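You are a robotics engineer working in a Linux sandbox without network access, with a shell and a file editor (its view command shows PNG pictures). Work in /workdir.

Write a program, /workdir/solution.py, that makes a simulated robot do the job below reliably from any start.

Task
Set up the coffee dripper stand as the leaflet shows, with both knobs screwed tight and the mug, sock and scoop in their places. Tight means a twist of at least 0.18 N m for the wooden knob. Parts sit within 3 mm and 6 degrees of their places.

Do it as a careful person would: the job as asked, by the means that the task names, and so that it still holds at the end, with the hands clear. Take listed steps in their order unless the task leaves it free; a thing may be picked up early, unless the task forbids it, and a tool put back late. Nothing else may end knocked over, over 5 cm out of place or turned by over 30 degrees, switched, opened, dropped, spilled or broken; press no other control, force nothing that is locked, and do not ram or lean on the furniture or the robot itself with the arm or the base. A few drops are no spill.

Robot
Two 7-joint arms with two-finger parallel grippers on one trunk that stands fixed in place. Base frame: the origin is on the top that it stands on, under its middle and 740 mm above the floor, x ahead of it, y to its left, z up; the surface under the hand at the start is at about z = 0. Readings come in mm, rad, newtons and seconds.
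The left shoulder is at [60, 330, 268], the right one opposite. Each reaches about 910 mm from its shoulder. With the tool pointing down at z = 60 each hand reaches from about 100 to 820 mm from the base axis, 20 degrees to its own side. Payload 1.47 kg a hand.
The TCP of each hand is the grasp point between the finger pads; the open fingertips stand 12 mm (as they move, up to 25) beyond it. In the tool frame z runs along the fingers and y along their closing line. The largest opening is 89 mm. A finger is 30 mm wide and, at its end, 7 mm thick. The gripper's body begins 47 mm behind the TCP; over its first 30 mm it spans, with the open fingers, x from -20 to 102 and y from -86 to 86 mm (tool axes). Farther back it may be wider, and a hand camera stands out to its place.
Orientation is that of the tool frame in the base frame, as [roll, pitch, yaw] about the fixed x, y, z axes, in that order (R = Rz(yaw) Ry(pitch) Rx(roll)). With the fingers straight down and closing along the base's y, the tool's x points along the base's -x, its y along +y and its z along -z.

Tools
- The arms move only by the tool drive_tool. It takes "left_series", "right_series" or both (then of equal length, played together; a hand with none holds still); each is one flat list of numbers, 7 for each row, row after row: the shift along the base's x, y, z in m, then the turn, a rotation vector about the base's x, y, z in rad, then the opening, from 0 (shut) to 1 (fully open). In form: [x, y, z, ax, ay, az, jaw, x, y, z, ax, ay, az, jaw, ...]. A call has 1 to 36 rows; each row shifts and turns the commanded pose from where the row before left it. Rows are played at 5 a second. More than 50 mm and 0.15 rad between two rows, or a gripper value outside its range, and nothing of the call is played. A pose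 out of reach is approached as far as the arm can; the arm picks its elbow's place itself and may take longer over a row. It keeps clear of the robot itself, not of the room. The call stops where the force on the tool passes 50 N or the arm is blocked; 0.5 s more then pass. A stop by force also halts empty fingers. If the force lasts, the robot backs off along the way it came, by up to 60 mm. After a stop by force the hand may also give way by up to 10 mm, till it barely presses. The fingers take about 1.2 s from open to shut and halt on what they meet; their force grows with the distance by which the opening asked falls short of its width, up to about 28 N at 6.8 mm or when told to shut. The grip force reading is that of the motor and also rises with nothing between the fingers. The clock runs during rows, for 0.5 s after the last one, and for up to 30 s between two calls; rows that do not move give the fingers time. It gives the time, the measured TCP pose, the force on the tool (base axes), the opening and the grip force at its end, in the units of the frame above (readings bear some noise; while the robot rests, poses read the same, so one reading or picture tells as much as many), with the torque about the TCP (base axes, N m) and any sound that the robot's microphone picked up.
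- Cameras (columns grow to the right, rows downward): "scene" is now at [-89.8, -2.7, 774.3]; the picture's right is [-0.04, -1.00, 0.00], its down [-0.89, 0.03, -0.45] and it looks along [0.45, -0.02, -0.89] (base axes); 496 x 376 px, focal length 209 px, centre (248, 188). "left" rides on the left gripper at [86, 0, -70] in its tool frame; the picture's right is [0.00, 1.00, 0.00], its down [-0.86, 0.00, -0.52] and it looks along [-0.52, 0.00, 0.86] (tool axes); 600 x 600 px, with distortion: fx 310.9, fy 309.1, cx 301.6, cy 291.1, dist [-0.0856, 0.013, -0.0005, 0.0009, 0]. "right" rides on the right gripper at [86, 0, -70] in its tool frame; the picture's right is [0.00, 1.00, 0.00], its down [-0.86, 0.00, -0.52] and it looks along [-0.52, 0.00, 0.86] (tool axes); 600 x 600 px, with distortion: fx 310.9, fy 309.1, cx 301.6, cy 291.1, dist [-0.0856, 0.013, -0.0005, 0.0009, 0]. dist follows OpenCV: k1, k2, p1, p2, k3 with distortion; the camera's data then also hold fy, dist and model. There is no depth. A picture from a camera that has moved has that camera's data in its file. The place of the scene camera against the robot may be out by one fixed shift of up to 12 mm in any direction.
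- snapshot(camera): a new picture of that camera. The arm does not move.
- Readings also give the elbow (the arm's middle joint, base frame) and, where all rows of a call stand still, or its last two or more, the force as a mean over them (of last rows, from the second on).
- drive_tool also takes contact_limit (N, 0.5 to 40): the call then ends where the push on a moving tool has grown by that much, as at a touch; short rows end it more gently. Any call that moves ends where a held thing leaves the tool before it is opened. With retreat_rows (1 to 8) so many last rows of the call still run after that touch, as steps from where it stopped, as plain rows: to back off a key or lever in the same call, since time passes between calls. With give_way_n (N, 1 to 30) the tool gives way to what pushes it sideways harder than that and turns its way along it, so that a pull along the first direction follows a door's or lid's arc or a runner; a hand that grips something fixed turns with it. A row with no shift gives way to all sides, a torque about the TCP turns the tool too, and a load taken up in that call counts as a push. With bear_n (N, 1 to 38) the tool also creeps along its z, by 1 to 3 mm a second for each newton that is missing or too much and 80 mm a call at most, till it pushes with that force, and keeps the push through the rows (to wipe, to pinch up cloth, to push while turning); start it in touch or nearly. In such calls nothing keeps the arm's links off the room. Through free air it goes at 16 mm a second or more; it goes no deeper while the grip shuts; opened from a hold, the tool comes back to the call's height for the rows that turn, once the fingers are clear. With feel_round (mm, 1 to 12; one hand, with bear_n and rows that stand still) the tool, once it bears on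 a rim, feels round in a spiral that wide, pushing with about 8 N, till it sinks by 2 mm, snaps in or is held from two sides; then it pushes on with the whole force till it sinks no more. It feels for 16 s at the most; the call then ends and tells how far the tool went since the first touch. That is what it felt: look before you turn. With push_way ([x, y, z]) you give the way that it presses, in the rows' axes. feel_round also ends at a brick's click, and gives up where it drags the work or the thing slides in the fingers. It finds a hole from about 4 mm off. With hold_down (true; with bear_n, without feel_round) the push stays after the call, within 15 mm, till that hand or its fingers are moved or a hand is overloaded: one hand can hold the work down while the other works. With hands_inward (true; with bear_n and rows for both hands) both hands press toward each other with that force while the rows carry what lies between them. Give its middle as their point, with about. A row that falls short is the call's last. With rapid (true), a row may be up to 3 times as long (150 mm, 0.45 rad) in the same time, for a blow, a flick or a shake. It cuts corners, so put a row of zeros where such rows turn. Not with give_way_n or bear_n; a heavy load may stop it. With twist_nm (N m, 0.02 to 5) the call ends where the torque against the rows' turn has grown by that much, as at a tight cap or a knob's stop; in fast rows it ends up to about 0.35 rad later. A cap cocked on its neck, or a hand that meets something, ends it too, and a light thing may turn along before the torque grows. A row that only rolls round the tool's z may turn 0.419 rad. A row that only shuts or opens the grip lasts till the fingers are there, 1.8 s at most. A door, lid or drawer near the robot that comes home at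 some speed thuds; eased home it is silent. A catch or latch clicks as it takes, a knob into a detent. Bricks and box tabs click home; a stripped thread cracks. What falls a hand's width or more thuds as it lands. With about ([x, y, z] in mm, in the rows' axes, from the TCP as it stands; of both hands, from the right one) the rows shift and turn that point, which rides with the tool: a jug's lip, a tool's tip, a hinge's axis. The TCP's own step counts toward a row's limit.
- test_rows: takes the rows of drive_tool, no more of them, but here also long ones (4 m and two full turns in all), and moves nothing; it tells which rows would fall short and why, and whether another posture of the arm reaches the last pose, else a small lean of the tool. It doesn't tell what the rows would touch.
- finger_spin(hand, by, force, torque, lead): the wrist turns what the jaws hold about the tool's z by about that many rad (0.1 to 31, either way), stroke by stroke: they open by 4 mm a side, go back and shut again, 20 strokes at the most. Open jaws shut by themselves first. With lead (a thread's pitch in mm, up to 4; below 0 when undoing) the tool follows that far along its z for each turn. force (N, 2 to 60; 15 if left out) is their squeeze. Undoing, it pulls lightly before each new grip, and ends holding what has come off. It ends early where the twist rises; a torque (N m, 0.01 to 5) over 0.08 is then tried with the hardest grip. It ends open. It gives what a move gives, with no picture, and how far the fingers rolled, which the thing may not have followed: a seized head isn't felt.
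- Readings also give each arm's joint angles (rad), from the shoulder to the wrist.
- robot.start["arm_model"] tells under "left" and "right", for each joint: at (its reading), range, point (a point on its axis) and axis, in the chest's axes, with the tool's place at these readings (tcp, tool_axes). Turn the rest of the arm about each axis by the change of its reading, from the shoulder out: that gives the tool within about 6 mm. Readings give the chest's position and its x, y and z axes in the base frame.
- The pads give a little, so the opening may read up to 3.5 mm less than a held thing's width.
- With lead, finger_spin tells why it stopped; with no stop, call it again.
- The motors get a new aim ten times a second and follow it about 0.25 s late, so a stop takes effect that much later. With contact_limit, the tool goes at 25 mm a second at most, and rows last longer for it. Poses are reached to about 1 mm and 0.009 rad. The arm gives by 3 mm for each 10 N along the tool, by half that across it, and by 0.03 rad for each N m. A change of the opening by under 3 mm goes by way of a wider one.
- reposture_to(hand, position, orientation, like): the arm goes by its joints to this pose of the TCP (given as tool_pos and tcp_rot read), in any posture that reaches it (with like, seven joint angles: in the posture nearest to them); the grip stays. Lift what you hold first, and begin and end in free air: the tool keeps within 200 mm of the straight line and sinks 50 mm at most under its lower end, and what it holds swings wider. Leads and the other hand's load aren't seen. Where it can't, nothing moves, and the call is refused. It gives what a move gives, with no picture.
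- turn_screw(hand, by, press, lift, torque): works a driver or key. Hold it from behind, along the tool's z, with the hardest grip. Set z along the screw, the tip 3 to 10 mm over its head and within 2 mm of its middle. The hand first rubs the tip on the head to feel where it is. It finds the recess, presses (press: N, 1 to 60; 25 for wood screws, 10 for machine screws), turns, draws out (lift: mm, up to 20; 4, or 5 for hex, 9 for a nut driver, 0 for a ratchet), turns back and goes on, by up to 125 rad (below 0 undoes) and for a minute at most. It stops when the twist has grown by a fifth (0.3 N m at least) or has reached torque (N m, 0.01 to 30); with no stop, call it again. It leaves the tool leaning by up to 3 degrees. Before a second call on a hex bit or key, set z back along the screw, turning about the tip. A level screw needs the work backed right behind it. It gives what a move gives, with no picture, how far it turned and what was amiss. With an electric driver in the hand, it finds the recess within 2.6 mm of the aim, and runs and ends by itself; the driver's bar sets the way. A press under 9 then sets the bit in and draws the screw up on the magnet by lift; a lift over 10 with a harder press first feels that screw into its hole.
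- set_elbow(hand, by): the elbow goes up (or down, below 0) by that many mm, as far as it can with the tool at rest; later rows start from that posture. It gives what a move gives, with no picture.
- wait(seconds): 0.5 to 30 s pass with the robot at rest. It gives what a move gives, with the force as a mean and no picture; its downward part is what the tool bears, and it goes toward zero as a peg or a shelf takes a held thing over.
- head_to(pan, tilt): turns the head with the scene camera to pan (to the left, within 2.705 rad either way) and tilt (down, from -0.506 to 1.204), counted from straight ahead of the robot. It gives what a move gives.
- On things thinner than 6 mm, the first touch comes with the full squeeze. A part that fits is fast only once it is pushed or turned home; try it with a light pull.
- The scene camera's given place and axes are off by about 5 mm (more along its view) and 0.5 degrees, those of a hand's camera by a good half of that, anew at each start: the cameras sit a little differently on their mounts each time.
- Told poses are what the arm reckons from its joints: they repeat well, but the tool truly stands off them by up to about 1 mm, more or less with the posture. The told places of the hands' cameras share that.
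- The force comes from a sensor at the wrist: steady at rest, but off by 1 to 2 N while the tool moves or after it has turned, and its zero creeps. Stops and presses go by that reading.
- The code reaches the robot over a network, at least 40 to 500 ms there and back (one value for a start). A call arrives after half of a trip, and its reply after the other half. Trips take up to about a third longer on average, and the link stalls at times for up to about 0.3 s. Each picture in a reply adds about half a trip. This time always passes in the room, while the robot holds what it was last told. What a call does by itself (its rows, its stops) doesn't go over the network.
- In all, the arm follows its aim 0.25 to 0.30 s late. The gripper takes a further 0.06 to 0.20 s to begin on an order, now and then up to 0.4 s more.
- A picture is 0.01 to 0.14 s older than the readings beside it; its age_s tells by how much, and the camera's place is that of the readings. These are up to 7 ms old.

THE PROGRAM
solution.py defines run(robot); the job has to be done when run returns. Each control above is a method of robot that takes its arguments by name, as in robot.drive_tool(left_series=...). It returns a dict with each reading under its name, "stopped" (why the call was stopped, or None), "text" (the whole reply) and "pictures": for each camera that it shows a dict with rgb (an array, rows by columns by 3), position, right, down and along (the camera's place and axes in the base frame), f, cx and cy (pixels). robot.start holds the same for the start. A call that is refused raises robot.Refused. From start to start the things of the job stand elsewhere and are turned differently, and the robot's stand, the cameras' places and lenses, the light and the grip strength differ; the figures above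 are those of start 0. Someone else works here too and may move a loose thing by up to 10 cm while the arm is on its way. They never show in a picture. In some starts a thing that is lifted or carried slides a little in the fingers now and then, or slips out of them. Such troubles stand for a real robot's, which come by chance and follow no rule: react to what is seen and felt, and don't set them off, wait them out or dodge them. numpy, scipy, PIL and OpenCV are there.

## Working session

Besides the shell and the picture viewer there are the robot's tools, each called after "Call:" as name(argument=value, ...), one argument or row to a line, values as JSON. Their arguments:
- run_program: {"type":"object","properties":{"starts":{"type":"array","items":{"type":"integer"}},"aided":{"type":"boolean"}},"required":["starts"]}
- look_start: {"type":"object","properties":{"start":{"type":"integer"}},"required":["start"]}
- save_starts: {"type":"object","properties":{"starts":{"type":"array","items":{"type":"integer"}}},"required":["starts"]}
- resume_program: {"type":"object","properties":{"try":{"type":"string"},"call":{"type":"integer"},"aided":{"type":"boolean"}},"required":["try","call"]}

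Start 0 reads:
clock: 0.0
left_tool_pos: [437.6, 306.4, 284.2]
left_tcp_rot: [3.142, 0.003, 3.141]
left_force: [0.0, 0.0, 0.0]
left_torque: [0.0, 0.0, 0.0]
left_opening: 88.8
left_gripper_force: 0.0
left_joint angles: [1.459, -0.853, -1.0, 2.168, -0.689, 1.536, -2.452]
left_elbow: [81.0, 535.9, 482.0]
right_tool_pos: [369.4, -130.8, 340.8]
right_tcp_rot: [3.142, 0.0, 3.142]
right_force: [0.0, 0.0, 0.0]
right_torque: [0.0, 0.0, 0.0]
right_opening: 88.8
right_gripper_force: 0.0
right_joint angles: [1.023, -0.405, -0.36, 2.086, -0.14, 1.438, -2.433]
right_elbow: [38.9, -399.1, 557.0]
chest position: [0.0, -0.0, 267.8]
chest axes: [[1.0, 0.0, 0.0], [0.0, 1.0, 0.0], [0.0, 0.0, 1.0]]
head pan, tilt: [-0.037, 1.1]
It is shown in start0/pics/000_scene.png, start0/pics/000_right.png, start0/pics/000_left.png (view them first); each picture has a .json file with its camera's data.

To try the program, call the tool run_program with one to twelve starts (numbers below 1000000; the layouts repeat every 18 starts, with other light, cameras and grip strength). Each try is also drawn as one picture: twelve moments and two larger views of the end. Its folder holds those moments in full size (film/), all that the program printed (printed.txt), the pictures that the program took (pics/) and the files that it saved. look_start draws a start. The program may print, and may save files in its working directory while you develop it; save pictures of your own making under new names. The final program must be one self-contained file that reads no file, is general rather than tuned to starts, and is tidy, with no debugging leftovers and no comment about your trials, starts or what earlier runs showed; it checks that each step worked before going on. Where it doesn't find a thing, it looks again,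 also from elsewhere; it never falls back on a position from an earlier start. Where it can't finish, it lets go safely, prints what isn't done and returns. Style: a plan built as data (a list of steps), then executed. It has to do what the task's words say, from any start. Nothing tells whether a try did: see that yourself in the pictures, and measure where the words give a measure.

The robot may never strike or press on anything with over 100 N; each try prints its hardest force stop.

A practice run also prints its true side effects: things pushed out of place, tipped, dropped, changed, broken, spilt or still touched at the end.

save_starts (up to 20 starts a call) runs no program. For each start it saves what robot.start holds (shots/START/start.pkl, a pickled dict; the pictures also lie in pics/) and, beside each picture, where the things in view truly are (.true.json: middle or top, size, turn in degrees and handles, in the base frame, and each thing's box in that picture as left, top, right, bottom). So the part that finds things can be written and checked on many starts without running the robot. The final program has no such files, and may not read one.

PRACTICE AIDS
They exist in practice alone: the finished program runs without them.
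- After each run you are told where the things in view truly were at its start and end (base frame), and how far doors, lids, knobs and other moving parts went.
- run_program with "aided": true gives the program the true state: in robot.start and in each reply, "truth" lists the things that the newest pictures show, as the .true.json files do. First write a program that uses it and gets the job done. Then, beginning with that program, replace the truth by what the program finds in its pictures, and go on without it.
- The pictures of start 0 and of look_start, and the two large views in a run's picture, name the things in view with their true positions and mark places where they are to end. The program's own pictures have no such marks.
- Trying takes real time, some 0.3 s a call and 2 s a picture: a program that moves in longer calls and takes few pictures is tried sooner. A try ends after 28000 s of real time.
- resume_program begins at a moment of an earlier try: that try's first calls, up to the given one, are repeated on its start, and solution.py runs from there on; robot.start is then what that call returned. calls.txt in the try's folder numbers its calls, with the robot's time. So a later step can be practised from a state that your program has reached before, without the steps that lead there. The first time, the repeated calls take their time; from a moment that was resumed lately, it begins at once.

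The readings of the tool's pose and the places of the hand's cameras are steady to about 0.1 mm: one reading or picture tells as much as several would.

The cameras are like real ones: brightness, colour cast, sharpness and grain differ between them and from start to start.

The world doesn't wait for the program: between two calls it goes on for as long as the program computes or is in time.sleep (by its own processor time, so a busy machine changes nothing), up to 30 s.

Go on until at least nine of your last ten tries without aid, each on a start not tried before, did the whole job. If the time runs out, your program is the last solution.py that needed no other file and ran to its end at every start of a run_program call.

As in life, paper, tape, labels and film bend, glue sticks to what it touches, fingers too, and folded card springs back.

```bash
cd /workdir; ls -laR . | head -50; nproc; free -g; python3 -V
```

```text
.:
total 16
drwxr-xr-x  4 agent agent 4096 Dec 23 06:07 .
drwxr-xr-x 22 root  root  4096 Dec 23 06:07 ..
drwxr-xr-x  2 agent agent 4096 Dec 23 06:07 pics
drwxr-xr-x  3 agent agent 4096 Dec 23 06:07 start0

./pics:
total 8
drwxr-xr-x 2 agent agent 4096 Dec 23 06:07 .
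drwxr-xr-x 4 agent agent 4096 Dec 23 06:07 ..

./start0:
total 12
drwxr-xr-x 3 agent agent 4096 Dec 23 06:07 .
drwxr-xr-x 4 agent agent 4096 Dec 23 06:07 ..
drwxr-xr-x 2 agent agent 4096 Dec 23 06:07 pics

./start0/pics:
total 1240
drwxr-xr-x 2 agent agent   4096 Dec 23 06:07 .
drwxr-xr-x 3 agent agent   4096 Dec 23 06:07 ..
-rw-r--r-- 1 agent agent    270 Jan  1  1970 000_left.json
-rw-r--r-- 1 agent agent 478643 Jan  1  1970 000_left.png
-rw-r--r-- 1 agent agent    271 Jan  1  1970 000_right.json
-rw-r--r-- 1 agent agent 513152 Jan  1  1970 000_right.png
-rw-r--r-- 1 agent agent    194 Jan  1  1970 000_scene.json
-rw-r--r-- 1 agent agent 251404 Jan  1  1970 000_scene.png
2
               total        used        free      shared  buff/cache   available
Mem:               3           0           3           0           0           3
Swap:              0           0           0
Python 3.13.15
```

View /workdir/start0/pics/000_scene.png

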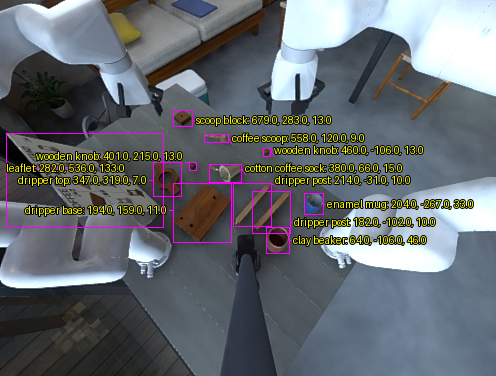

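View /workdir/start0/pics/000_right.png

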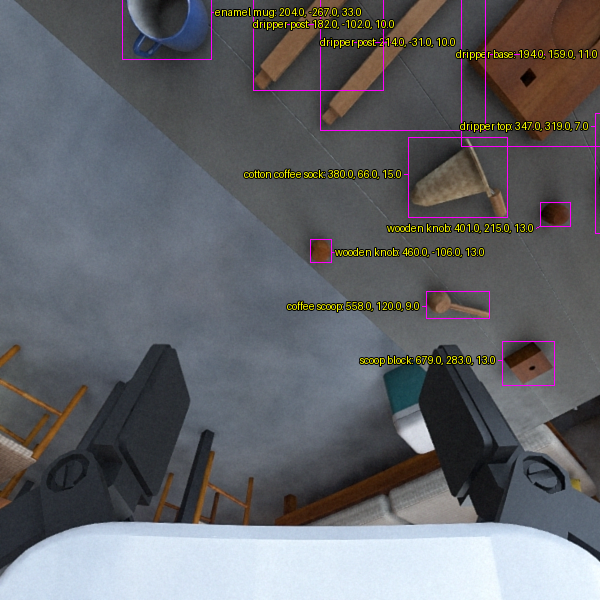

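View /workdir/start0/pics/000_left.png

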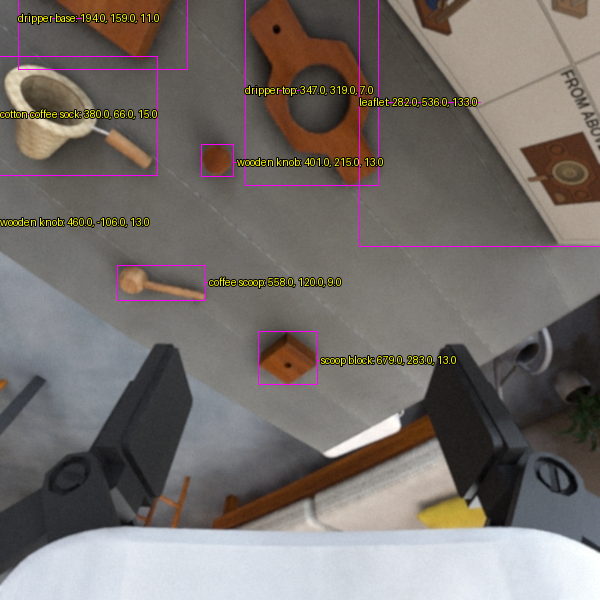

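Call:
save_starts(
  starts=[0,1,2,3,4,5,6,7,8,9,10,11,12,13,14,15,16,17],
)

```text
shots/0: start.pkl, pics/000_scene.true.json, pics/000_right.true.json, pics/000_left.true.json
shots/1: start.pkl, pics/000_scene.true.json, pics/000_right.true.json, pics/000_left.true.json
shots/2: start.pkl, pics/000_scene.true.json, pics/000_right.true.json, pics/000_left.true.json
shots/3: start.pkl, pics/000_scene.true.json, pics/000_right.true.json, pics/000_left.true.json
shots/4: start.pkl, pics/000_scene.true.json, pics/000_right.true.json, pics/000_left.true.json
shots/5: start.pkl, pics/000_scene.true.json, pics/000_right.true.json, pics/000_left.true.json
shots/6: start.pkl, pics/000_scene.true.json, pics/000_right.true.json, pics/000_left.true.json
shots/7: start.pkl, pics/000_scene.true.json, pics/000_right.true.json, pics/000_left.true.json
shots/8: start.pkl, pics/000_scene.true.json, pics/000_right.true.json, pics/000_left.true.json
shots/9: start.pkl, pics/000_scene.true.json, pics/000_right.true.json, pics/000_left.true.json
shots/10: start.pkl, pics/000_scene.true.json, pics/000_right.true.json, pics/000_left.true.json
shots/11: start.pkl, pics/000_scene.true.json, pics/000_right.true.json, pics/000_left.true.json
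shots/12: start.pkl, pics/000_scene.true.json, pics/000_right.true.json, pics/000_left.true.json
shots/13: start.pkl, pics/000_scene.true.json, pics/000_right.true.json, pics/000_left.true.json
shots/14: start.pkl, pics/000_scene.true.json, pics/000_right.true.json, pics/000_left.true.json
shots/15: start.pkl, pics/000_scene.true.json, pics/000_right.true.json, pics/000_left.true.json
shots/16: start.pkl, pics/000_scene.true.json, pics/000_right.true.json, pics/000_left.true.json
shots/17: start.pkl, pics/000_scene.true.json, pics/000_right.true.json, pics/000_left.true.json
```

```bash
cd /workdir; cat start0/pics/*.json; pip list 2>/dev/null
```

```text
{"position": [351.0, 306.5, 355.0], "right": [-0.0005, 1.0, 0.0007], "down": [0.8543, 0.0001, 0.5198], "along": [0.5198, 0.0008, -0.8543], "f": 310.9, "cx": 301.6, "cy": 291.1, "fy": 309.1, "dist": [-0.0856, 0.013, -0.0005, 0.0009, 0], "model": "radial", "age_s": 0.051}{"position": [284.0, -131.0, 410.8], "right": [0.0002, 1.0, 0.0008], "down": [0.8559, -0.0005, 0.5172], "along": [0.5172, 0.0006, -0.8559], "f": 310.9, "cx": 301.6, "cy": 291.1, "fy": 309.1, "dist": [-0.0856, 0.013, -0.0005, 0.0009, 0], "model": "radial", "age_s": 0.039}{"position": [-89.8, -2.7, 774.3], "right": [-0.0374, -0.9993, 0.0], "down": [-0.8901, 0.0333, -0.4545], "along": [0.4541, -0.017, -0.8908], "f": 209.0, "cx": 248.0, "cy": 188.0, "age_s": 0.052}
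```

```bash
cd /workdir; ls shots/0 shots/0/pics; cat shots/0/pics/000_scene.true.json; echo; python3 -c "
import pickle,pprint
d=pickle.load(open('shots/0/start.pkl','rb'))
for k,v in d.items():
    if k=='pictures':
        for c,p in v.items(): print(c,{a:(b if a!='rgb' else b.shape) for a,b in p.items()})
    else: print(k,repr(v))
"; python3 -c "
import numpy,scipy,cv2,PIL;print(numpy.__version__,scipy.__version__,cv2.__version__,PIL.__version__)
import importlib.metadata as m
print([d.name for d in m.distributions()])"; which gcc g++ cc
```

```text
shots/0:
pics
start.pkl

shots/0/pics:
000_left.json
000_left.png
000_left.true.json
000_right.json
000_right.png
000_right.true.json
000_scene.json
000_scene.png
000_scene.true.json
{"time_s": 0.0, "things": [{"name": "dripper base", "centre": [194.0, 159.0, 11.0], "size": [190.0, 130.0, 22.0], "yaw": 143.0, "tilt": 0, "foot_top_z": [0.0, 22.0], "box": [173, 183, 231, 242]}, {"name": "dripper post", "centre": [214.0, -31.0, 10.0], "size": [20.0, 20.0, 222.0], "yaw": 48.0, "tilt": 90, "foot_top_z": [0.0, 20.0], "box": [233, 183, 271, 226]}, {"name": "dripper post", "centre": [182.0, -102.0, 10.0], "size": [20.0, 20.0, 222.0], "yaw": 45.0, "tilt": 90, "foot_top_z": [0.0, 20.0], "box": [252, 191, 290, 233]}, {"name": "dripper top", "centre": [347.0, 319.0, 7.0], "size": [176.0, 92.0, 14.0], "yaw": -146.0, "tilt": 0, "foot_top_z": [0.0, 14.0], "box": [153, 162, 181, 196]}, {"name": "enamel mug", "centre": [204.0, -267.0, 33.0], "size": [81.0, 57.0, 66.0], "yaw": -47.0, "tilt": 0, "foot_top_z": [0.0, 66.0], "box": [304, 193, 323, 214]}, {"name": "cotton coffee sock", "centre": [380.0, 66.0, 15.0], "size": [74.0, 132.0, 96.0], "yaw": 176.0, "tilt": 72, "foot_top_z": [-54.0, 85.0], "box": [209, 164, 241, 182]}, {"name": "coffee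 scoop", "centre": [558.0, 120.0, 9.0], "size": [34.0, 20.0, 111.0], "yaw": -17.0, "tilt": 86, "foot_top_z": [-5.0, 22.0], "box": [204, 134, 228, 142]}, {"name": "wooden knob", "centre": [460.0, -106.0, 13.0], "size": [28.0, 28.0, 25.0], "yaw": -75.0, "tilt": 0, "foot_top_z": [0.0, 25.0], "box": [263, 148, 270, 156]}, {"name": "wooden knob", "centre": [401.0, 215.0, 13.0], "size": [28.0, 28.0, 25.0], "yaw": -40.0, "tilt": 0, "foot_top_z": [0.0, 25.0], "box": [189, 162, 196, 170]}, {"name": "leaflet", "centre": [282.0, 536.0, 133.0], "size": [420.0, 193.0, 265.0], "yaw": 47.0, "tilt": 0, "foot_top_z": [0.0, 265.0], "box": [6, 133, 163, 227]}, {"name": "scoop block", "centre": [679.0, 283.0, 13.0], "size": [60.0, 60.0, 26.0], "yaw": 45.0, "tilt": 0, "foot_top_z": [0.0, 26.0], "box": [173, 110, 192, 126]}, {"name": "clay beaker", "centre": [64.0, -106.0, 46.0], "size": [69.0, 69.0, 92.0], "yaw": 45.0, "tilt": 0, "foot_top_z": [0.0, 92.0], "box": [266, 227, 289, 253]}]}
stopped None
text 'clock: 0.0\nleft_tool_pos: [437.6, 306.4, 284.2]\nleft_tcp_rot: [3.142, 0.003, 3.141]\nleft_force: [0.0, 0.0, 0.0]\nleft_torque: [0.0, 0.0, 0.0]\nleft_opening: 88.8\nleft_gripper_force: 0.0\nleft_joint angles: [1.459, -0.853, -1.0, 2.168, -0.689, 1.536, -2.452]\nleft_elbow: [81.0, 535.9, 482.0]\nright_tool_pos: [369.4, -130.8, 340.8]\nright_tcp_rot: [3.142, 0.0, 3.142]\nright_force: [0.0, 0.0, 0.0]\nright_torque: [0.0, 0.0, 0.0]\nright_opening: 88.8\nright_gripper_force: 0.0\nright_joint angles: [1.023, -0.405, -0.36, 2.086, -0.14, 1.438, -2.433]\nright_elbow: [38.9, -399.1, 557.0]\nchest position: [0.0, -0.0, 267.8]\nchest axes: [[1.0, 0.0, 0.0], [0.0, 1.0, 0.0], [0.0, 0.0, 1.0]]\nhead pan, tilt: [-0.037, 1.1]'
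clock 0.0
left_tool_pos [437.6, 306.4, 284.2]
left_tcp_rot [3.142, 0.003, 3.141]
left_force [0.0, 0.0, 0.0]
left_torque [0.0, 0.0, 0.0]
left_opening 88.8
left_gripper_force 0.0
left_joint angles [1.459, -0.853, -1.0, 2.168, -0.689, 1.536, -2.452]
left_elbow [81.0, 535.9, 482.0]
right_tool_pos [369.4, -130.8, 340.8]
right_tcp_rot [3.142, 0.0, 3.142]
right_force [0.0, 0.0, 0.0]
right_torque [0.0, 0.0, 0.0]
right_opening 88.8
right_gripper_force 0.0
right_joint angles [1.023, -0.405, -0.36, 2.086, -0.14, 1.438, -2.433]
right_elbow [38.9, -399.1, 557.0]
chest position [0.0, -0.0, 267.8]
chest axes [[1.0, 0.0, 0.0], [0.0, 1.0, 0.0], [0.0, 0.0, 1.0]]
head pan, tilt [-0.037, 1.1]
scene {'position': array([-89.8,  -2.7, 774.3]), 'right': array([-0.0374, -0.9993,  0.    ]), 'down': array([-0.8901,  0.0333, -0.4545]), 'along': array([ 0.4541, -0.017 , -0.8908]), 'f': 209.0, 'cx': 248.0, 'cy': 188.0, 'age_s': 0.052, 'rgb': (376, 496, 3)}
right {'position': array([ 284. , -131. ,  410.8]), 'right': array([2.e-04, 1.e+00, 8.e-04]), 'down': array([ 8.559e-01, -5.000e-04,  5.172e-01]), 'along': array([ 5.172e-01,  6.000e-04, -8.559e-01]), 'f': 310.9, 'cx': 301.6, 'cy': 291.1, 'fy': 309.1, 'dist': array([-0.0856,  0.013 , -0.0005,  0.0009,  0.    ]), 'model': 'radial', 'age_s': 0.039, 'rgb': (600, 600, 3)}
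left {'position': array([351. , 306.5, 355. ]), 'right': array([-5.e-04,  1.e+00,  7.e-04]), 'down': array([8.543e-01, 1.000e-04, 5.198e-01]), 'along': array([ 5.198e-01,  8.000e-04, -8.543e-01]), 'f': 310.9, 'cx': 301.6, 'cy': 291.1, 'fy': 309.1, 'dist': array([-0.0856,  0.013 , -0.0005,  0.0009,  0.    ]), 'model': 'radial', 'age_s': 0.051, 'rgb': (600, 600, 3)}
arm_model {'left': {'at': [1.45962, -0.85399, -0.99955, 2.16752, -0.68871, 1.53641, -2.45149], 'range': [[-3.05433, 3.05433], [-2.02458, 2.05949], [-3.05433, 3.05433], [-0.05236, 3.15905], [-3.05433, 3.05433], [-1.65806, 3.10669], [-3.05433, 3.05433]], 'point': [[60.0, 330.0, 0.0], [60.0, 330.0, 0.0], [35.5, 549.5, 192.5], [81.5, 535.9, 213.9], [378.3, 354.8, 262.8], [378.3, 354.8, 262.8], [437.2, 306.4, 166.0]], 'axis': [[0.0, 0.0, -1.0], [0.9938, 0.1109, 0.0], [0.0836, -0.7493, -0.6569], [0.4761, 0.6092, -0.6342], [-0.7711, 0.6359, 0.032], [0.6363, 0.7715, 0.0014], [-0.0027, 0.0004, 1.0]], 'slides': [False, False, False, False, False, False, False], 'tcp': [437.6, 306.4, 16.2], 'tool_axes': [[-1.0, -0.0004, -0.0027], [-0.0004, 1.0, -0.0004], [0.0027, -0.0004, -1.0]]}, 'right': {'at': [1.02259, -0.40457, -0.35919, 2.08567, -0.14015, 1.4385, -2.43229], 'range': [[-3.05433, 3.05433], [-2.02458, 2.05949], [-3.05433, 3.05433], [-0.05236, 3.15905], [-3.05433, 3.05433], [-1.65806, 3.10669], [-3.05433, 3.05433]], 'point': [[60.0, -330.0, 0.0], [60.0, -330.0, 0.0], [-0.1, -428.4, 269.4], [39.2, -399.5, 288.7], [311.7, -180.1, 319.6], [311.7, -180.1, 319.6], [369.4, -130.6, 222.6]], 'axis': [[0.0, 0.0, 1.0], [-0.8534, 0.5212, 0.0], [-0.2051, -0.3359, 0.9193], [-0.6306, 0.7637, 0.1383], [0.7525, 0.6452, -0.132], [-0.6509, 0.7591, -0.0001], [0.0001, -0.0001, -1.0]], 'slides': [False, False, False, False, False, False, False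], 'tcp': [369.4, -130.7, 72.8], 'tool_axes': [[-1.0, 0.0005, -0.0001], [0.0005, 1.0, -0.0001], [0.0001, -0.0001, -1.0]]}}
2.3.5 1.16.1 4.12.0 12.3.0
['opencv-python-headless', 'PyOpenGL', 'scipy', 'pillow', 'fsspec', 'numpy', 'absl-py', 'glfw', 'mujoco', 'etils', 'typing_extensions', 'importlib_resources', 'zipp']which: no gcc in (/usr/local/sbin:/usr/local/bin:/usr/sbin:/usr/bin:/sbin:/bin)
which: no g++ in (/usr/local/sbin:/usr/local/bin:/usr/sbin:/usr/bin:/sbin:/bin)
which: no cc in (/usr/local/sbin:/usr/local/bin:/usr/sbin:/usr/bin:/sbin:/bin)
```

```bash
cd /workdir; cat > lay.py <<'E'
import json,glob
for s in range(18):
    T={}
    for c in ['scene','left','right']:
        for t in json.load(open(f'shots/{s}/pics/000_{c}.true.json'))['things']:
            T[(t['name'],tuple(t['centre']))]=t
    print('==',s, open(f'shots/{s}/pics/000_scene.json').read()[:60])
    for k,t in sorted(T.items()):
        print('  ',t['name'],t['centre'],t['size'],t['yaw'],t['tilt'],t['foot_top_z'],{a:b for a,b in t.items() if a not in('name','centre','size','yaw','tilt','foot_top_z','box')} or '')
E
python3 lay.py
python3 -c "
from PIL import Image
for k in range(3):
  im=Image.new('RGB',(496*3,376*2))
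  for i in range(6):
    im.paste(Image.open(f'shots/{k*6+i}/pics/000_scene.png'),(496*(i%3),376*(i//3)))
  im.save(f'pics/m{k}.png')
"
```

```text
== 0 {"position": [-89.8, -2.7, 774.3], "right": [-0.0374, -0.999
   clay beaker [64.0, -106.0, 46.0] [69.0, 69.0, 92.0] 45.0 0 [0.0, 92.0] 
   coffee scoop [558.0, 120.0, 9.0] [34.0, 20.0, 111.0] -17.0 86 [-5.0, 22.0] 
   cotton coffee sock [380.0, 66.0, 15.0] [74.0, 132.0, 96.0] 176.0 72 [-54.0, 85.0] 
   dripper base [194.0, 159.0, 11.0] [190.0, 130.0, 22.0] 143.0 0 [0.0, 22.0] 
   dripper post [182.0, -102.0, 10.0] [20.0, 20.0, 222.0] 45.0 90 [0.0, 20.0] 
   dripper post [214.0, -31.0, 10.0] [20.0, 20.0, 222.0] 48.0 90 [0.0, 20.0] 
   dripper top [347.0, 319.0, 7.0] [176.0, 92.0, 14.0] -146.0 0 [0.0, 14.0] 
   enamel mug [204.0, -267.0, 33.0] [81.0, 57.0, 66.0] -47.0 0 [0.0, 66.0] 
   leaflet [282.0, 536.0, 133.0] [420.0, 193.0, 265.0] 47.0 0 [0.0, 265.0] 
   scoop block [679.0, 283.0, 13.0] [60.0, 60.0, 26.0] 45.0 0 [0.0, 26.0] 
   wooden knob [401.0, 215.0, 13.0] [28.0, 28.0, 25.0] -40.0 0 [0.0, 25.0] 
   wooden knob [460.0, -106.0, 13.0] [28.0, 28.0, 25.0] -75.0 0 [0.0, 25.0] 
== 1 {"position": [-95.3, 11.6, 770.7], "right": [0.1762, -0.9844
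   coffee scoop [536.0, 105.0, 9.0] [34.0, 20.0, 111.0] -71.0 86 [-5.0, 22.0] 
   cotton coffee sock [43.0, -150.0, 60.0] [74.0, 132.0, 96.0] 64.0 0 [12.0, 108.0] 
   dripper base [221.0, 163.0, 11.0] [190.0, 130.0, 22.0] -123.0 0 [0.0, 22.0] 
   dripper post [128.0, -25.0, 10.0] [20.0, 20.0, 222.0] 43.0 90 [0.0, 20.0] 
   dripper post [291.0, -104.0, 10.0] [20.0, 20.0, 222.0] 38.0 90 [0.0, 20.0] 
   dripper top [520.0, 336.0, 7.0] [176.0, 92.0, 14.0] -8.0 0 [0.0, 14.0] 
   enamel mug [407.0, 27.0, 33.0] [81.0, 57.0, 66.0] 112.0 0 [0.0, 66.0] 
   leaflet [347.0, 572.0, 133.0] [420.0, 193.0, 265.0] 40.0 0 [0.0, 265.0] 
   scoop block [679.0, 283.0, 13.0] [60.0, 60.0, 26.0] 45.0 0 [0.0, 26.0] 
   wooden knob [255.0, 11.0, 13.0] [28.0, 28.0, 25.0] -35.0 0 [0.0, 25.0] 
   wooden knob [490.0, -5.0, 13.0] [28.0, 28.0, 25.0] -128.0 0 [0.0, 25.0] 
== 2 {"position": [-90.7, -2.7, 773.6], "right": [-0.0383, -0.999
   clay beaker [85.0, -95.0, 46.0] [69.0, 69.0, 92.0] 52.0 0 [0.0, 92.0] 
   coffee scoop [545.0, 7.0, 9.0] [34.0, 20.0, 111.0] -126.0 86 [-5.0, 22.0] 
   cotton coffee sock [106.0, -116.0, 60.0] [74.0, 132.0, 96.0] 44.0 0 [12.0, 108.0] 
   dripper base [260.0, 119.0, 11.0] [190.0, 130.0, 22.0] -124.0 0 [0.0, 22.0] 
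   dripper post [201.0, -102.0, 10.0] [20.0, 20.0, 222.0] 42.0 90 [0.0, 20.0] 
   dripper post [223.0, -49.0, 10.0] [20.0, 20.0, 222.0] 47.0 90 [0.0, 20.0] 
   dripper top [522.0, 300.0, 7.0] [176.0, 92.0, 14.0] 49.0 0 [0.0, 14.0] 
   enamel mug [183.0, -286.0, 33.0] [81.0, 57.0, 66.0] 125.0 0 [0.0, 66.0] 
   wooden knob [299.0, -55.0, 13.0] [28.0, 28.0, 25.0] 36.0 0 [0.0, 25.0] 
   wooden knob [435.0, -6.0, 13.0] [28.0, 28.0, 25.0] -106.0 0 [0.0, 25.0] 
== 3 {"position": [-91.5, -3.9, 773.0], "right": [-0.0572, -0.998
   coffee scoop [350.0, 222.0, 9.0] [34.0, 20.0, 111.0] -64.0 86 [-5.0, 22.0] 
   cotton coffee sock [173.0, 175.0, 15.0] [74.0, 132.0, 96.0] -157.0 72 [-54.0, 85.0] 
   dripper base [431.0, 90.0, 11.0] [190.0, 130.0, 22.0] 42.0 0 [0.0, 22.0] 
   dripper post [186.0, -7.0, 10.0] [20.0, 20.0, 222.0] 51.0 90 [0.0, 20.0] 
   dripper post [338.0, -72.0, 10.0] [20.0, 20.0, 222.0] 39.0 90 [0.0, 20.0] 
   dripper top [528.0, 318.0, 7.0] [176.0, 92.0, 14.0] 19.0 0 [0.0, 14.0] 
   enamel mug [197.0, -315.0, 33.0] [81.0, 57.0, 66.0] -94.0 0 [0.0, 66.0] 
   leaflet [324.0, 508.0, 133.0] [420.0, 193.0, 265.0] 60.0 0 [0.0, 265.0] 
   scoop block [679.0, 283.0, 13.0] [60.0, 60.0, 26.0] 45.0 0 [0.0, 26.0] 
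   wooden knob [609.0, 217.0, 13.0] [28.0, 28.0, 25.0] -122.0 0 [0.0, 25.0] 
   wooden knob [765.0, 324.0, 13.0] [28.0, 28.0, 25.0] -60.0 0 [0.0, 25.0] 
== 4 {"position": [-89.7, -1.7, 774.4], "right": [-0.0241, -0.999
   clay beaker [86.0, -104.0, 46.0] [69.0, 69.0, 92.0] 60.0 0 [0.0, 92.0] 
   coffee scoop [608.0, 186.0, 9.0] [34.0, 20.0, 111.0] 25.0 86 [-5.0, 22.0] 
   cotton coffee sock [97.0, -175.0, 53.0] [74.0, 132.0, 96.0] -35.0 10 [-6.0, 112.0] 
   dripper base [347.0, 152.0, 11.0] [190.0, 130.0, 22.0] -126.0 0 [0.0, 22.0] 
   dripper post [254.0, -128.0, 10.0] [20.0, 20.0, 222.0] 59.0 90 [0.0, 20.0] 
   dripper post [285.0, -27.0, 10.0] [20.0, 20.0, 222.0] 33.0 90 [0.0, 20.0] 
   dripper top [479.0, 350.0, 7.0] [176.0, 92.0, 14.0] -53.0 0 [0.0, 14.0] 
   enamel mug [436.0, -53.0, 33.0] [81.0, 57.0, 66.0] -51.0 0 [0.0, 66.0] 
   leaflet [373.0, 555.0, 133.0] [420.0, 193.0, 265.0] 41.0 0 [0.0, 265.0] 
   scoop block [679.0, 283.0, 13.0] [60.0, 60.0, 26.0] 45.0 0 [0.0, 26.0] 
   wooden knob [577.0, 111.0, 13.0] [28.0, 28.0, 25.0] -82.0 0 [0.0, 25.0] 
   wooden knob [603.0, 48.0, 13.0] [28.0, 28.0, 25.0] -119.0 0 [0.0, 25.0] 
== 5 {"position": [-95.4, -3.8, 770.0], "right": [-0.0593, -0.998
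   coffee scoop [725.0, 314.0, 9.0] [34.0, 20.0, 111.0] -7.0 86 [-5.0, 22.0] 
   cotton coffee sock [-13.0, -171.0, 60.0] [74.0, 132.0, 96.0] -2.0 0 [12.0, 108.0] 
   dripper base [189.0, 184.0, 11.0] [190.0, 130.0, 22.0] 144.0 0 [0.0, 22.0] 
   dripper post [140.0, -119.0, 10.0] [20.0, 20.0, 222.0] 45.0 90 [0.0, 20.0] 
   dripper post [161.0, -39.0, 10.0] [20.0, 20.0, 222.0] 57.0 90 [0.0, 20.0] 
   dripper top [464.0, 101.0, 7.0] [176.0, 92.0, 14.0] 57.0 0 [0.0, 14.0] 
   enamel mug [267.0, 8.0, 33.0] [81.0, 57.0, 66.0] -65.0 0 [0.0, 66.0] 
   leaflet [373.0, 477.0, 133.0] [420.0, 193.0, 265.0] 27.0 0 [0.0, 265.0] 
   scoop block [608.0, 283.0, 13.0] [60.0, 60.0, 26.0] 45.0 0 [0.0, 26.0] 
   wooden knob [546.0, 345.0, 13.0] [28.0, 28.0, 25.0] 98.0 0 [0.0, 25.0] 
   wooden knob [604.0, 180.0, 13.0] [28.0, 28.0, 25.0] 81.0 0 [0.0, 25.0] 
== 6 {"position": [-92.6, 0.6, 772.0], "right": [0.0098, -1.0, 0.
   coffee scoop [752.0, 321.0, 9.0] [34.0, 20.0, 111.0] -132.0 86 [-5.0, 22.0] 
   cotton coffee sock [71.0, 97.0, 15.0] [74.0, 132.0, 96.0] -123.0 72 [-54.0, 85.0] 
   dripper base [334.0, 93.0, 11.0] [190.0, 130.0, 22.0] 41.0 0 [0.0, 22.0] 
   dripper post [203.0, -112.0, 10.0] [20.0, 20.0, 222.0] 47.0 90 [0.0, 20.0] 
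   dripper post [288.0, -93.0, 10.0] [20.0, 20.0, 222.0] 36.0 90 [0.0, 20.0] 
   dripper top [600.0, 346.0, 7.0] [176.0, 92.0, 14.0] -139.0 0 [0.0, 14.0] 
   enamel mug [200.0, -222.0, 33.0] [81.0, 57.0, 66.0] -142.0 0 [0.0, 66.0] 
   leaflet [330.0, 557.0, 133.0] [420.0, 193.0, 265.0] 36.0 0 [0.0, 265.0] 
   scoop block [679.0, 283.0, 13.0] [60.0, 60.0, 26.0] 45.0 0 [0.0, 26.0] 
   wooden knob [281.0, 210.0, 13.0] [28.0, 28.0, 25.0] -2.0 0 [0.0, 25.0] 
   wooden knob [537.0, 72.0, 13.0] [28.0, 28.0, 25.0] -14.0 0 [0.0, 25.0] 
== 7 {"position": [-91.3, -5.1, 773.2], "right": [-0.0743, -0.997
   coffee scoop [576.0, 296.0, 9.0] [34.0, 20.0, 111.0] 65.0 86 [-5.0, 22.0] 
   cotton coffee sock [122.0, -154.0, 60.0] [74.0, 132.0, 96.0] 41.0 0 [12.0, 108.0] 
   dripper base [216.0, 179.0, 11.0] [190.0, 130.0, 22.0] 150.0 0 [0.0, 22.0] 
   dripper post [189.0, -91.0, 10.0] [20.0, 20.0, 222.0] 48.0 90 [0.0, 20.0] 
   dripper post [225.0, -48.0, 10.0] [20.0, 20.0, 222.0] 47.0 90 [0.0, 20.0] 
   dripper top [473.0, 236.0, 7.0] [176.0, 92.0, 14.0] -46.0 0 [0.0, 14.0] 
   enamel mug [418.0, 26.0, 33.0] [81.0, 57.0, 66.0] -89.0 0 [0.0, 66.0] 
   leaflet [391.0, 498.0, 133.0] [420.0, 193.0, 265.0] 56.0 0 [0.0, 265.0] 
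   scoop block [679.0, 283.0, 13.0] [60.0, 60.0, 26.0] 45.0 0 [0.0, 26.0] 
   wooden knob [406.0, 163.0, 13.0] [28.0, 28.0, 25.0] -165.0 0 [0.0, 25.0] 
   wooden knob [622.0, 198.0, 13.0] [28.0, 28.0, 25.0] -31.0 0 [0.0, 25.0] 
== 8 {"position": [-101.0, 9.8, 766.6], "right": [0.163, -0.9866,
   coffee scoop [520.0, 403.0, 9.0] [34.0, 20.0, 111.0] 13.0 86 [-5.0, 22.0] 
   cotton coffee sock [-37.0, -139.0, 60.0] [74.0, 132.0, 96.0] 73.0 0 [12.0, 108.0] 
   dripper base [268.0, 51.0, 11.0] [190.0, 130.0, 22.0] 117.0 0 [0.0, 22.0] 
   dripper post [139.0, -118.0, 10.0] [20.0, 20.0, 222.0] 49.0 90 [0.0, 20.0] 
   dripper post [205.0, -87.0, 10.0] [20.0, 20.0, 222.0] 54.0 90 [0.0, 20.0] 
   dripper top [410.0, 343.0, 7.0] [176.0, 92.0, 14.0] 137.0 0 [0.0, 14.0] 
   enamel mug [108.0, -205.0, 33.0] [81.0, 57.0, 66.0] 159.0 0 [0.0, 66.0] 
   leaflet [292.0, 571.0, 133.0] [420.0, 193.0, 265.0] 43.0 0 [0.0, 265.0] 
   scoop block [608.0, 283.0, 13.0] [60.0, 60.0, 26.0] 45.0 0 [0.0, 26.0] 
   wooden knob [440.0, 167.0, 13.0] [28.0, 28.0, 25.0] -81.0 0 [0.0, 25.0] 
   wooden knob [502.0, 195.0, 13.0] [28.0, 28.0, 25.0] 53.0 0 [0.0, 25.0] 
== 9 {"position": [-89.0, 3.4, 775.1], "right": [0.048, -0.9988, 
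   clay beaker [80.0, -100.0, 46.0] [69.0, 69.0, 92.0] 7.0 0 [0.0, 92.0] 
   coffee scoop [746.0, 316.0, 8.0] [34.0, 20.0, 111.0] -3.0 86 [-5.0, 22.0] 
   cotton coffee sock [80.0, -129.0, 60.0] [74.0, 132.0, 96.0] -1.0 0 [12.0, 108.0] 
   dripper base [376.0, 59.0, 11.0] [190.0, 130.0, 22.0] -160.0 0 [0.0, 22.0] 
   dripper post [151.0, -41.0, 10.0] [20.0, 20.0, 222.0] 38.0 90 [0.0, 20.0] 
   dripper post [199.0, 8.0, 10.0] [20.0, 20.0, 222.0] 44.0 90 [0.0, 20.0] 
   dripper top [459.0, 276.0, 7.0] [176.0, 92.0, 14.0] 147.0 0 [0.0, 14.0] 
   enamel mug [335.0, -204.0, 33.0] [81.0, 57.0, 66.0] 51.0 0 [0.0, 66.0] 
   leaflet [354.0, 568.0, 133.0] [420.0, 193.0, 265.0] 34.0 0 [0.0, 265.0] 
   scoop block [698.0, 251.0, 13.0] [60.0, 60.0, 26.0] 40.0 0 [0.0, 26.0] 
   wooden knob [551.0, 43.0, 13.0] [28.0, 28.0, 25.0] 53.0 0 [0.0, 25.0] 
   wooden knob [574.0, 396.0, 13.0] [28.0, 28.0, 25.0] 25.0 0 [0.0, 25.0] 
== 10 {"position": [-95.8, -3.5, 769.6], "right": [-0.0543, -0.998
   clay beaker [64.0, -106.0, 46.0] [69.0, 69.0, 92.0] 45.0 0 [0.0, 92.0] 
   coffee scoop [587.0, 166.0, 9.0] [34.0, 20.0, 111.0] 91.0 86 [-5.0, 22.0] 
   cotton coffee sock [-40.0, -162.0, 15.0] [74.0, 132.0, 96.0] -132.0 72 [-54.0, 85.0] 
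   dripper base [384.0, -11.0, 11.0] [190.0, 130.0, 22.0] -14.0 0 [0.0, 22.0] 
   dripper post [196.0, -19.0, 10.0] [20.0, 20.0, 222.0] 49.0 90 [0.0, 20.0] 
   dripper post [212.0, -143.0, 10.0] [20.0, 20.0, 222.0] 44.0 90 [0.0, 20.0] 
   dripper top [514.0, 297.0, 7.0] [176.0, 92.0, 14.0] -136.0 0 [0.0, 14.0] 
   enamel mug [217.0, -238.0, 33.0] [81.0, 57.0, 66.0] -56.0 0 [0.0, 66.0] 
   leaflet [418.0, 528.0, 133.0] [420.0, 193.0, 265.0] 45.0 0 [0.0, 265.0] 
   wooden knob [520.0, 59.0, 13.0] [28.0, 28.0, 25.0] 106.0 0 [0.0, 25.0] 
   wooden knob [796.0, 253.0, 13.0] [28.0, 28.0, 25.0] -40.0 0 [0.0, 25.0] 
== 11 {"position": [-83.2, 0.8, 780.5], "right": [0.0107, -0.9999,
   clay beaker [64.0, -106.0, 46.0] [69.0, 69.0, 92.0] 45.0 0 [0.0, 92.0] 
   coffee scoop [568.0, 213.0, 9.0] [34.0, 20.0, 111.0] 106.0 86 [-5.0, 22.0] 
   cotton coffee sock [266.0, 125.0, 15.0] [74.0, 132.0, 96.0] -138.0 72 [-54.0, 85.0] 
   dripper base [462.0, 27.0, 11.0] [190.0, 130.0, 22.0] 56.0 0 [0.0, 22.0] 
   dripper post [252.0, -141.0, 10.0] [20.0, 20.0, 222.0] 45.0 90 [0.0, 20.0] 
   dripper post [336.0, -92.0, 10.0] [20.0, 20.0, 222.0] 46.0 90 [0.0, 20.0] 
   dripper top [477.0, 299.0, 7.0] [176.0, 92.0, 14.0] 37.0 0 [0.0, 14.0] 
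   enamel mug [208.0, -233.0, 33.0] [81.0, 57.0, 66.0] 10.0 0 [0.0, 66.0] 
   leaflet [366.0, 549.0, 133.0] [420.0, 193.0, 265.0] 56.0 0 [0.0, 265.0] 
   scoop block [679.0, 283.0, 13.0] [60.0, 60.0, 26.0] 45.0 0 [0.0, 26.0] 
   wooden knob [634.0, 123.0, 13.0] [28.0, 28.0, 25.0] -21.0 0 [0.0, 25.0] 
   wooden knob [709.0, 144.0, 13.0] [28.0, 28.0, 25.0] 50.0 0 [0.0, 25.0] 
== 12 {"position": [-95.3, 19.6, 772.2], "right": [0.289, -0.9573,
   coffee scoop [370.0, 240.0, 9.0] [34.0, 20.0, 111.0] 77.0 86 [-5.0, 22.0] 
   cotton coffee sock [152.0, -175.0, 60.0] [74.0, 132.0, 96.0] 97.0 0 [12.0, 108.0] 
   dripper base [176.0, 154.0, 11.0] [190.0, 130.0, 22.0] 57.0 0 [0.0, 22.0] 
   dripper post [186.0, -66.0, 10.0] [20.0, 20.0, 222.0] 89.0 90 [0.0, 20.0] 
   dripper post [254.0, -18.0, 10.0] [20.0, 20.0, 222.0] 94.0 90 [0.0, 20.0] 
   dripper top [169.0, 434.0, 7.0] [176.0, 92.0, 14.0] -180.0 0 [0.0, 14.0] 
   enamel mug [390.0, -164.0, 33.0] [81.0, 57.0, 66.0] 5.0 0 [0.0, 66.0] 
   scoop block [330.0, 530.0, 13.0] [60.0, 60.0, 26.0] 90.0 0 [0.0, 26.0] 
   wooden knob [330.0, 316.0, 13.0] [28.0, 28.0, 25.0] 10.0 0 [0.0, 25.0] 
   wooden knob [406.0, 471.0, 13.0] [28.0, 28.0, 25.0] -100.0 0 [0.0, 25.0] 
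== 13 {"position": [-89.6, -7.0, 774.7], "right": [-0.099, -0.9951
   clay beaker [54.0, -96.0, 46.0] [69.0, 69.0, 92.0] 54.0 0 [0.0, 92.0] 
   coffee scoop [416.0, 283.0, 9.0] [34.0, 20.0, 111.0] -135.0 86 [-5.0, 22.0] 
   cotton coffee sock [75.0, -116.0, 60.0] [74.0, 132.0, 96.0] 46.0 0 [12.0, 108.0] 
   dripper base [351.0, 65.0, 11.0] [190.0, 130.0, 22.0] -46.0 0 [0.0, 22.0] 
   dripper post [212.0, 4.0, 10.0] [20.0, 20.0, 222.0] 42.0 90 [0.0, 20.0] 
   dripper post [232.0, -129.0, 10.0] [20.0, 20.0, 222.0] 65.0 90 [0.0, 20.0] 
   dripper top [565.0, 247.0, 7.0] [176.0, 92.0, 14.0] -39.0 0 [0.0, 14.0] 
   enamel mug [168.0, -241.0, 33.0] [81.0, 57.0, 66.0] -65.0 0 [0.0, 66.0] 
   leaflet [386.0, 549.0, 133.0] [420.0, 193.0, 265.0] 45.0 0 [0.0, 265.0] 
   scoop block [679.0, 283.0, 13.0] [60.0, 60.0, 26.0] 45.0 0 [0.0, 26.0] 
   wooden knob [715.0, 166.0, 13.0] [28.0, 28.0, 25.0] 43.0 0 [0.0, 25.0] 
   wooden knob [783.0, 330.0, 13.0] [28.0, 28.0, 25.0] -71.0 0 [0.0, 25.0] 
== 14 {"position": [-100.8, 21.5, 768.7], "right": [0.3408, -0.940
   coffee scoop [3.0, 526.0, 9.0] [34.0, 20.0, 111.0] -100.0 86 [-5.0, 22.0] 
   cotton coffee sock [246.0, -205.0, 60.0] [74.0, 132.0, 96.0] 124.0 0 [12.0, 108.0] 
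   dripper base [186.0, 206.0, 11.0] [190.0, 130.0, 22.0] 119.0 0 [0.0, 22.0] 
   dripper post [287.0, -32.0, 10.0] [20.0, 20.0, 222.0] 140.0 90 [0.0, 20.0] 
   dripper post [292.0, 62.0, 10.0] [20.0, 20.0, 222.0] 132.0 90 [0.0, 20.0] 
   dripper top [-112.0, 349.0, 7.0] [176.0, 92.0, 14.0] -32.0 0 [0.0, 14.0] 
   enamel mug [527.0, -57.0, 33.0] [81.0, 57.0, 66.0] 155.0 0 [0.0, 66.0] 
   wooden knob [-74.0, 208.0, 13.0] [28.0, 28.0, 25.0] -40.0 0 [0.0, 25.0] 
   wooden knob [-5.0, 209.0, 13.0] [28.0, 28.0, 25.0] 52.0 0 [0.0, 25.0] 
== 15 {"position": [-98.2, 20.0, 770.1], "right": [0.3081, -0.9514
   clay beaker [389.0, -219.0, 46.0] [69.0, 69.0, 92.0] 135.0 0 [0.0, 92.0] 
   coffee scoop [207.0, 278.0, 9.0] [34.0, 20.0, 111.0] -144.0 86 [-5.0, 22.0] 
   cotton coffee sock [559.0, -156.0, 15.0] [74.0, 132.0, 96.0] 103.0 72 [-54.0, 85.0] 
   dripper base [140.0, 102.0, 11.0] [190.0, 130.0, 22.0] 95.0 0 [0.0, 22.0] 
   dripper post [244.0, -39.0, 10.0] [20.0, 20.0, 222.0] 143.0 90 [0.0, 20.0] 
   dripper post [388.0, -57.0, 10.0] [20.0, 20.0, 222.0] 131.0 90 [0.0, 20.0] 
   dripper top [-110.0, 227.0, 7.0] [176.0, 92.0, 14.0] 68.0 0 [0.0, 14.0] 
   enamel mug [456.0, 102.0, 33.0] [81.0, 57.0, 66.0] -52.0 0 [0.0, 66.0] 
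   wooden knob [295.0, 222.0, 13.0] [28.0, 28.0, 25.0] -115.0 0 [0.0, 25.0] 
== 16 {"position": [-89.7, -0.8, 774.4], "right": [-0.012, -0.9999
   clay beaker [122.0, -150.0, 46.0] [69.0, 69.0, 92.0] 25.0 0 [0.0, 92.0] 
   coffee scoop [607.0, 226.0, 9.0] [34.0, 20.0, 111.0] 15.0 86 [-5.0, 22.0] 
   cotton coffee sock [130.0, -178.0, 60.0] [74.0, 132.0, 96.0] 17.0 0 [12.0, 108.0] 
   dripper base [250.0, 139.0, 11.0] [190.0, 130.0, 22.0] -11.0 0 [0.0, 22.0] 
   dripper post [157.0, -64.0, 10.0] [20.0, 20.0, 222.0] 49.0 90 [0.0, 20.0] 
   dripper post [231.0, -47.0, 10.0] [20.0, 20.0, 222.0] 41.0 90 [0.0, 20.0] 
   dripper top [524.0, 274.0, 7.0] [176.0, 92.0, 14.0] 131.0 0 [0.0, 14.0] 
   enamel mug [197.0, -310.0, 33.0] [81.0, 57.0, 66.0] 133.0 0 [0.0, 66.0] 
   leaflet [369.0, 519.0, 133.0] [420.0, 193.0, 265.0] 41.0 0 [0.0, 265.0] 
   scoop block [679.0, 283.0, 13.0] [60.0, 60.0, 26.0] 45.0 0 [0.0, 26.0] 
   wooden knob [388.0, 22.0, 13.0] [28.0, 28.0, 25.0] -7.0 0 [0.0, 25.0] 
   wooden knob [613.0, 123.0, 13.0] [28.0, 28.0, 25.0] 48.0 0 [0.0, 25.0] 
== 17 {"position": [-82.6, -17.3, 783.1], "right": [-0.2187, -0.97
   coffee scoop [675.0, 441.0, 9.0] [34.0, 20.0, 111.0] -149.0 86 [-5.0, 22.0] 
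   cotton coffee sock [146.0, -255.0, 15.0] [74.0, 132.0, 96.0] -97.0 72 [-54.0, 85.0] 
   dripper base [341.0, 126.0, 11.0] [190.0, 130.0, 22.0] 171.0 0 [0.0, 22.0] 
   dripper post [162.0, 46.0, 10.0] [20.0, 20.0, 222.0] 54.0 90 [0.0, 20.0] 
   dripper post [230.0, -140.0, 10.0] [20.0, 20.0, 222.0] 38.0 90 [0.0, 20.0] 
   dripper top [574.0, 218.0, 7.0] [176.0, 92.0, 14.0] 150.0 0 [0.0, 14.0] 
   enamel mug [420.0, -112.0, 33.0] [81.0, 57.0, 66.0] 86.0 0 [0.0, 66.0] 
   leaflet [293.0, 558.0, 133.0] [420.0, 193.0, 265.0] 46.0 0 [0.0, 265.0] 
   scoop block [679.0, 283.0, 13.0] [60.0, 60.0, 26.0] 45.0 0 [0.0, 26.0] 
   wooden knob [475.0, 36.0, 13.0] [28.0, 28.0, 25.0] -52.0 0 [0.0, 25.0] 
   wooden knob [571.0, 41.0, 13.0] [28.0, 28.0, 25.0] 135.0 0 [0.0, 25.0] 
```

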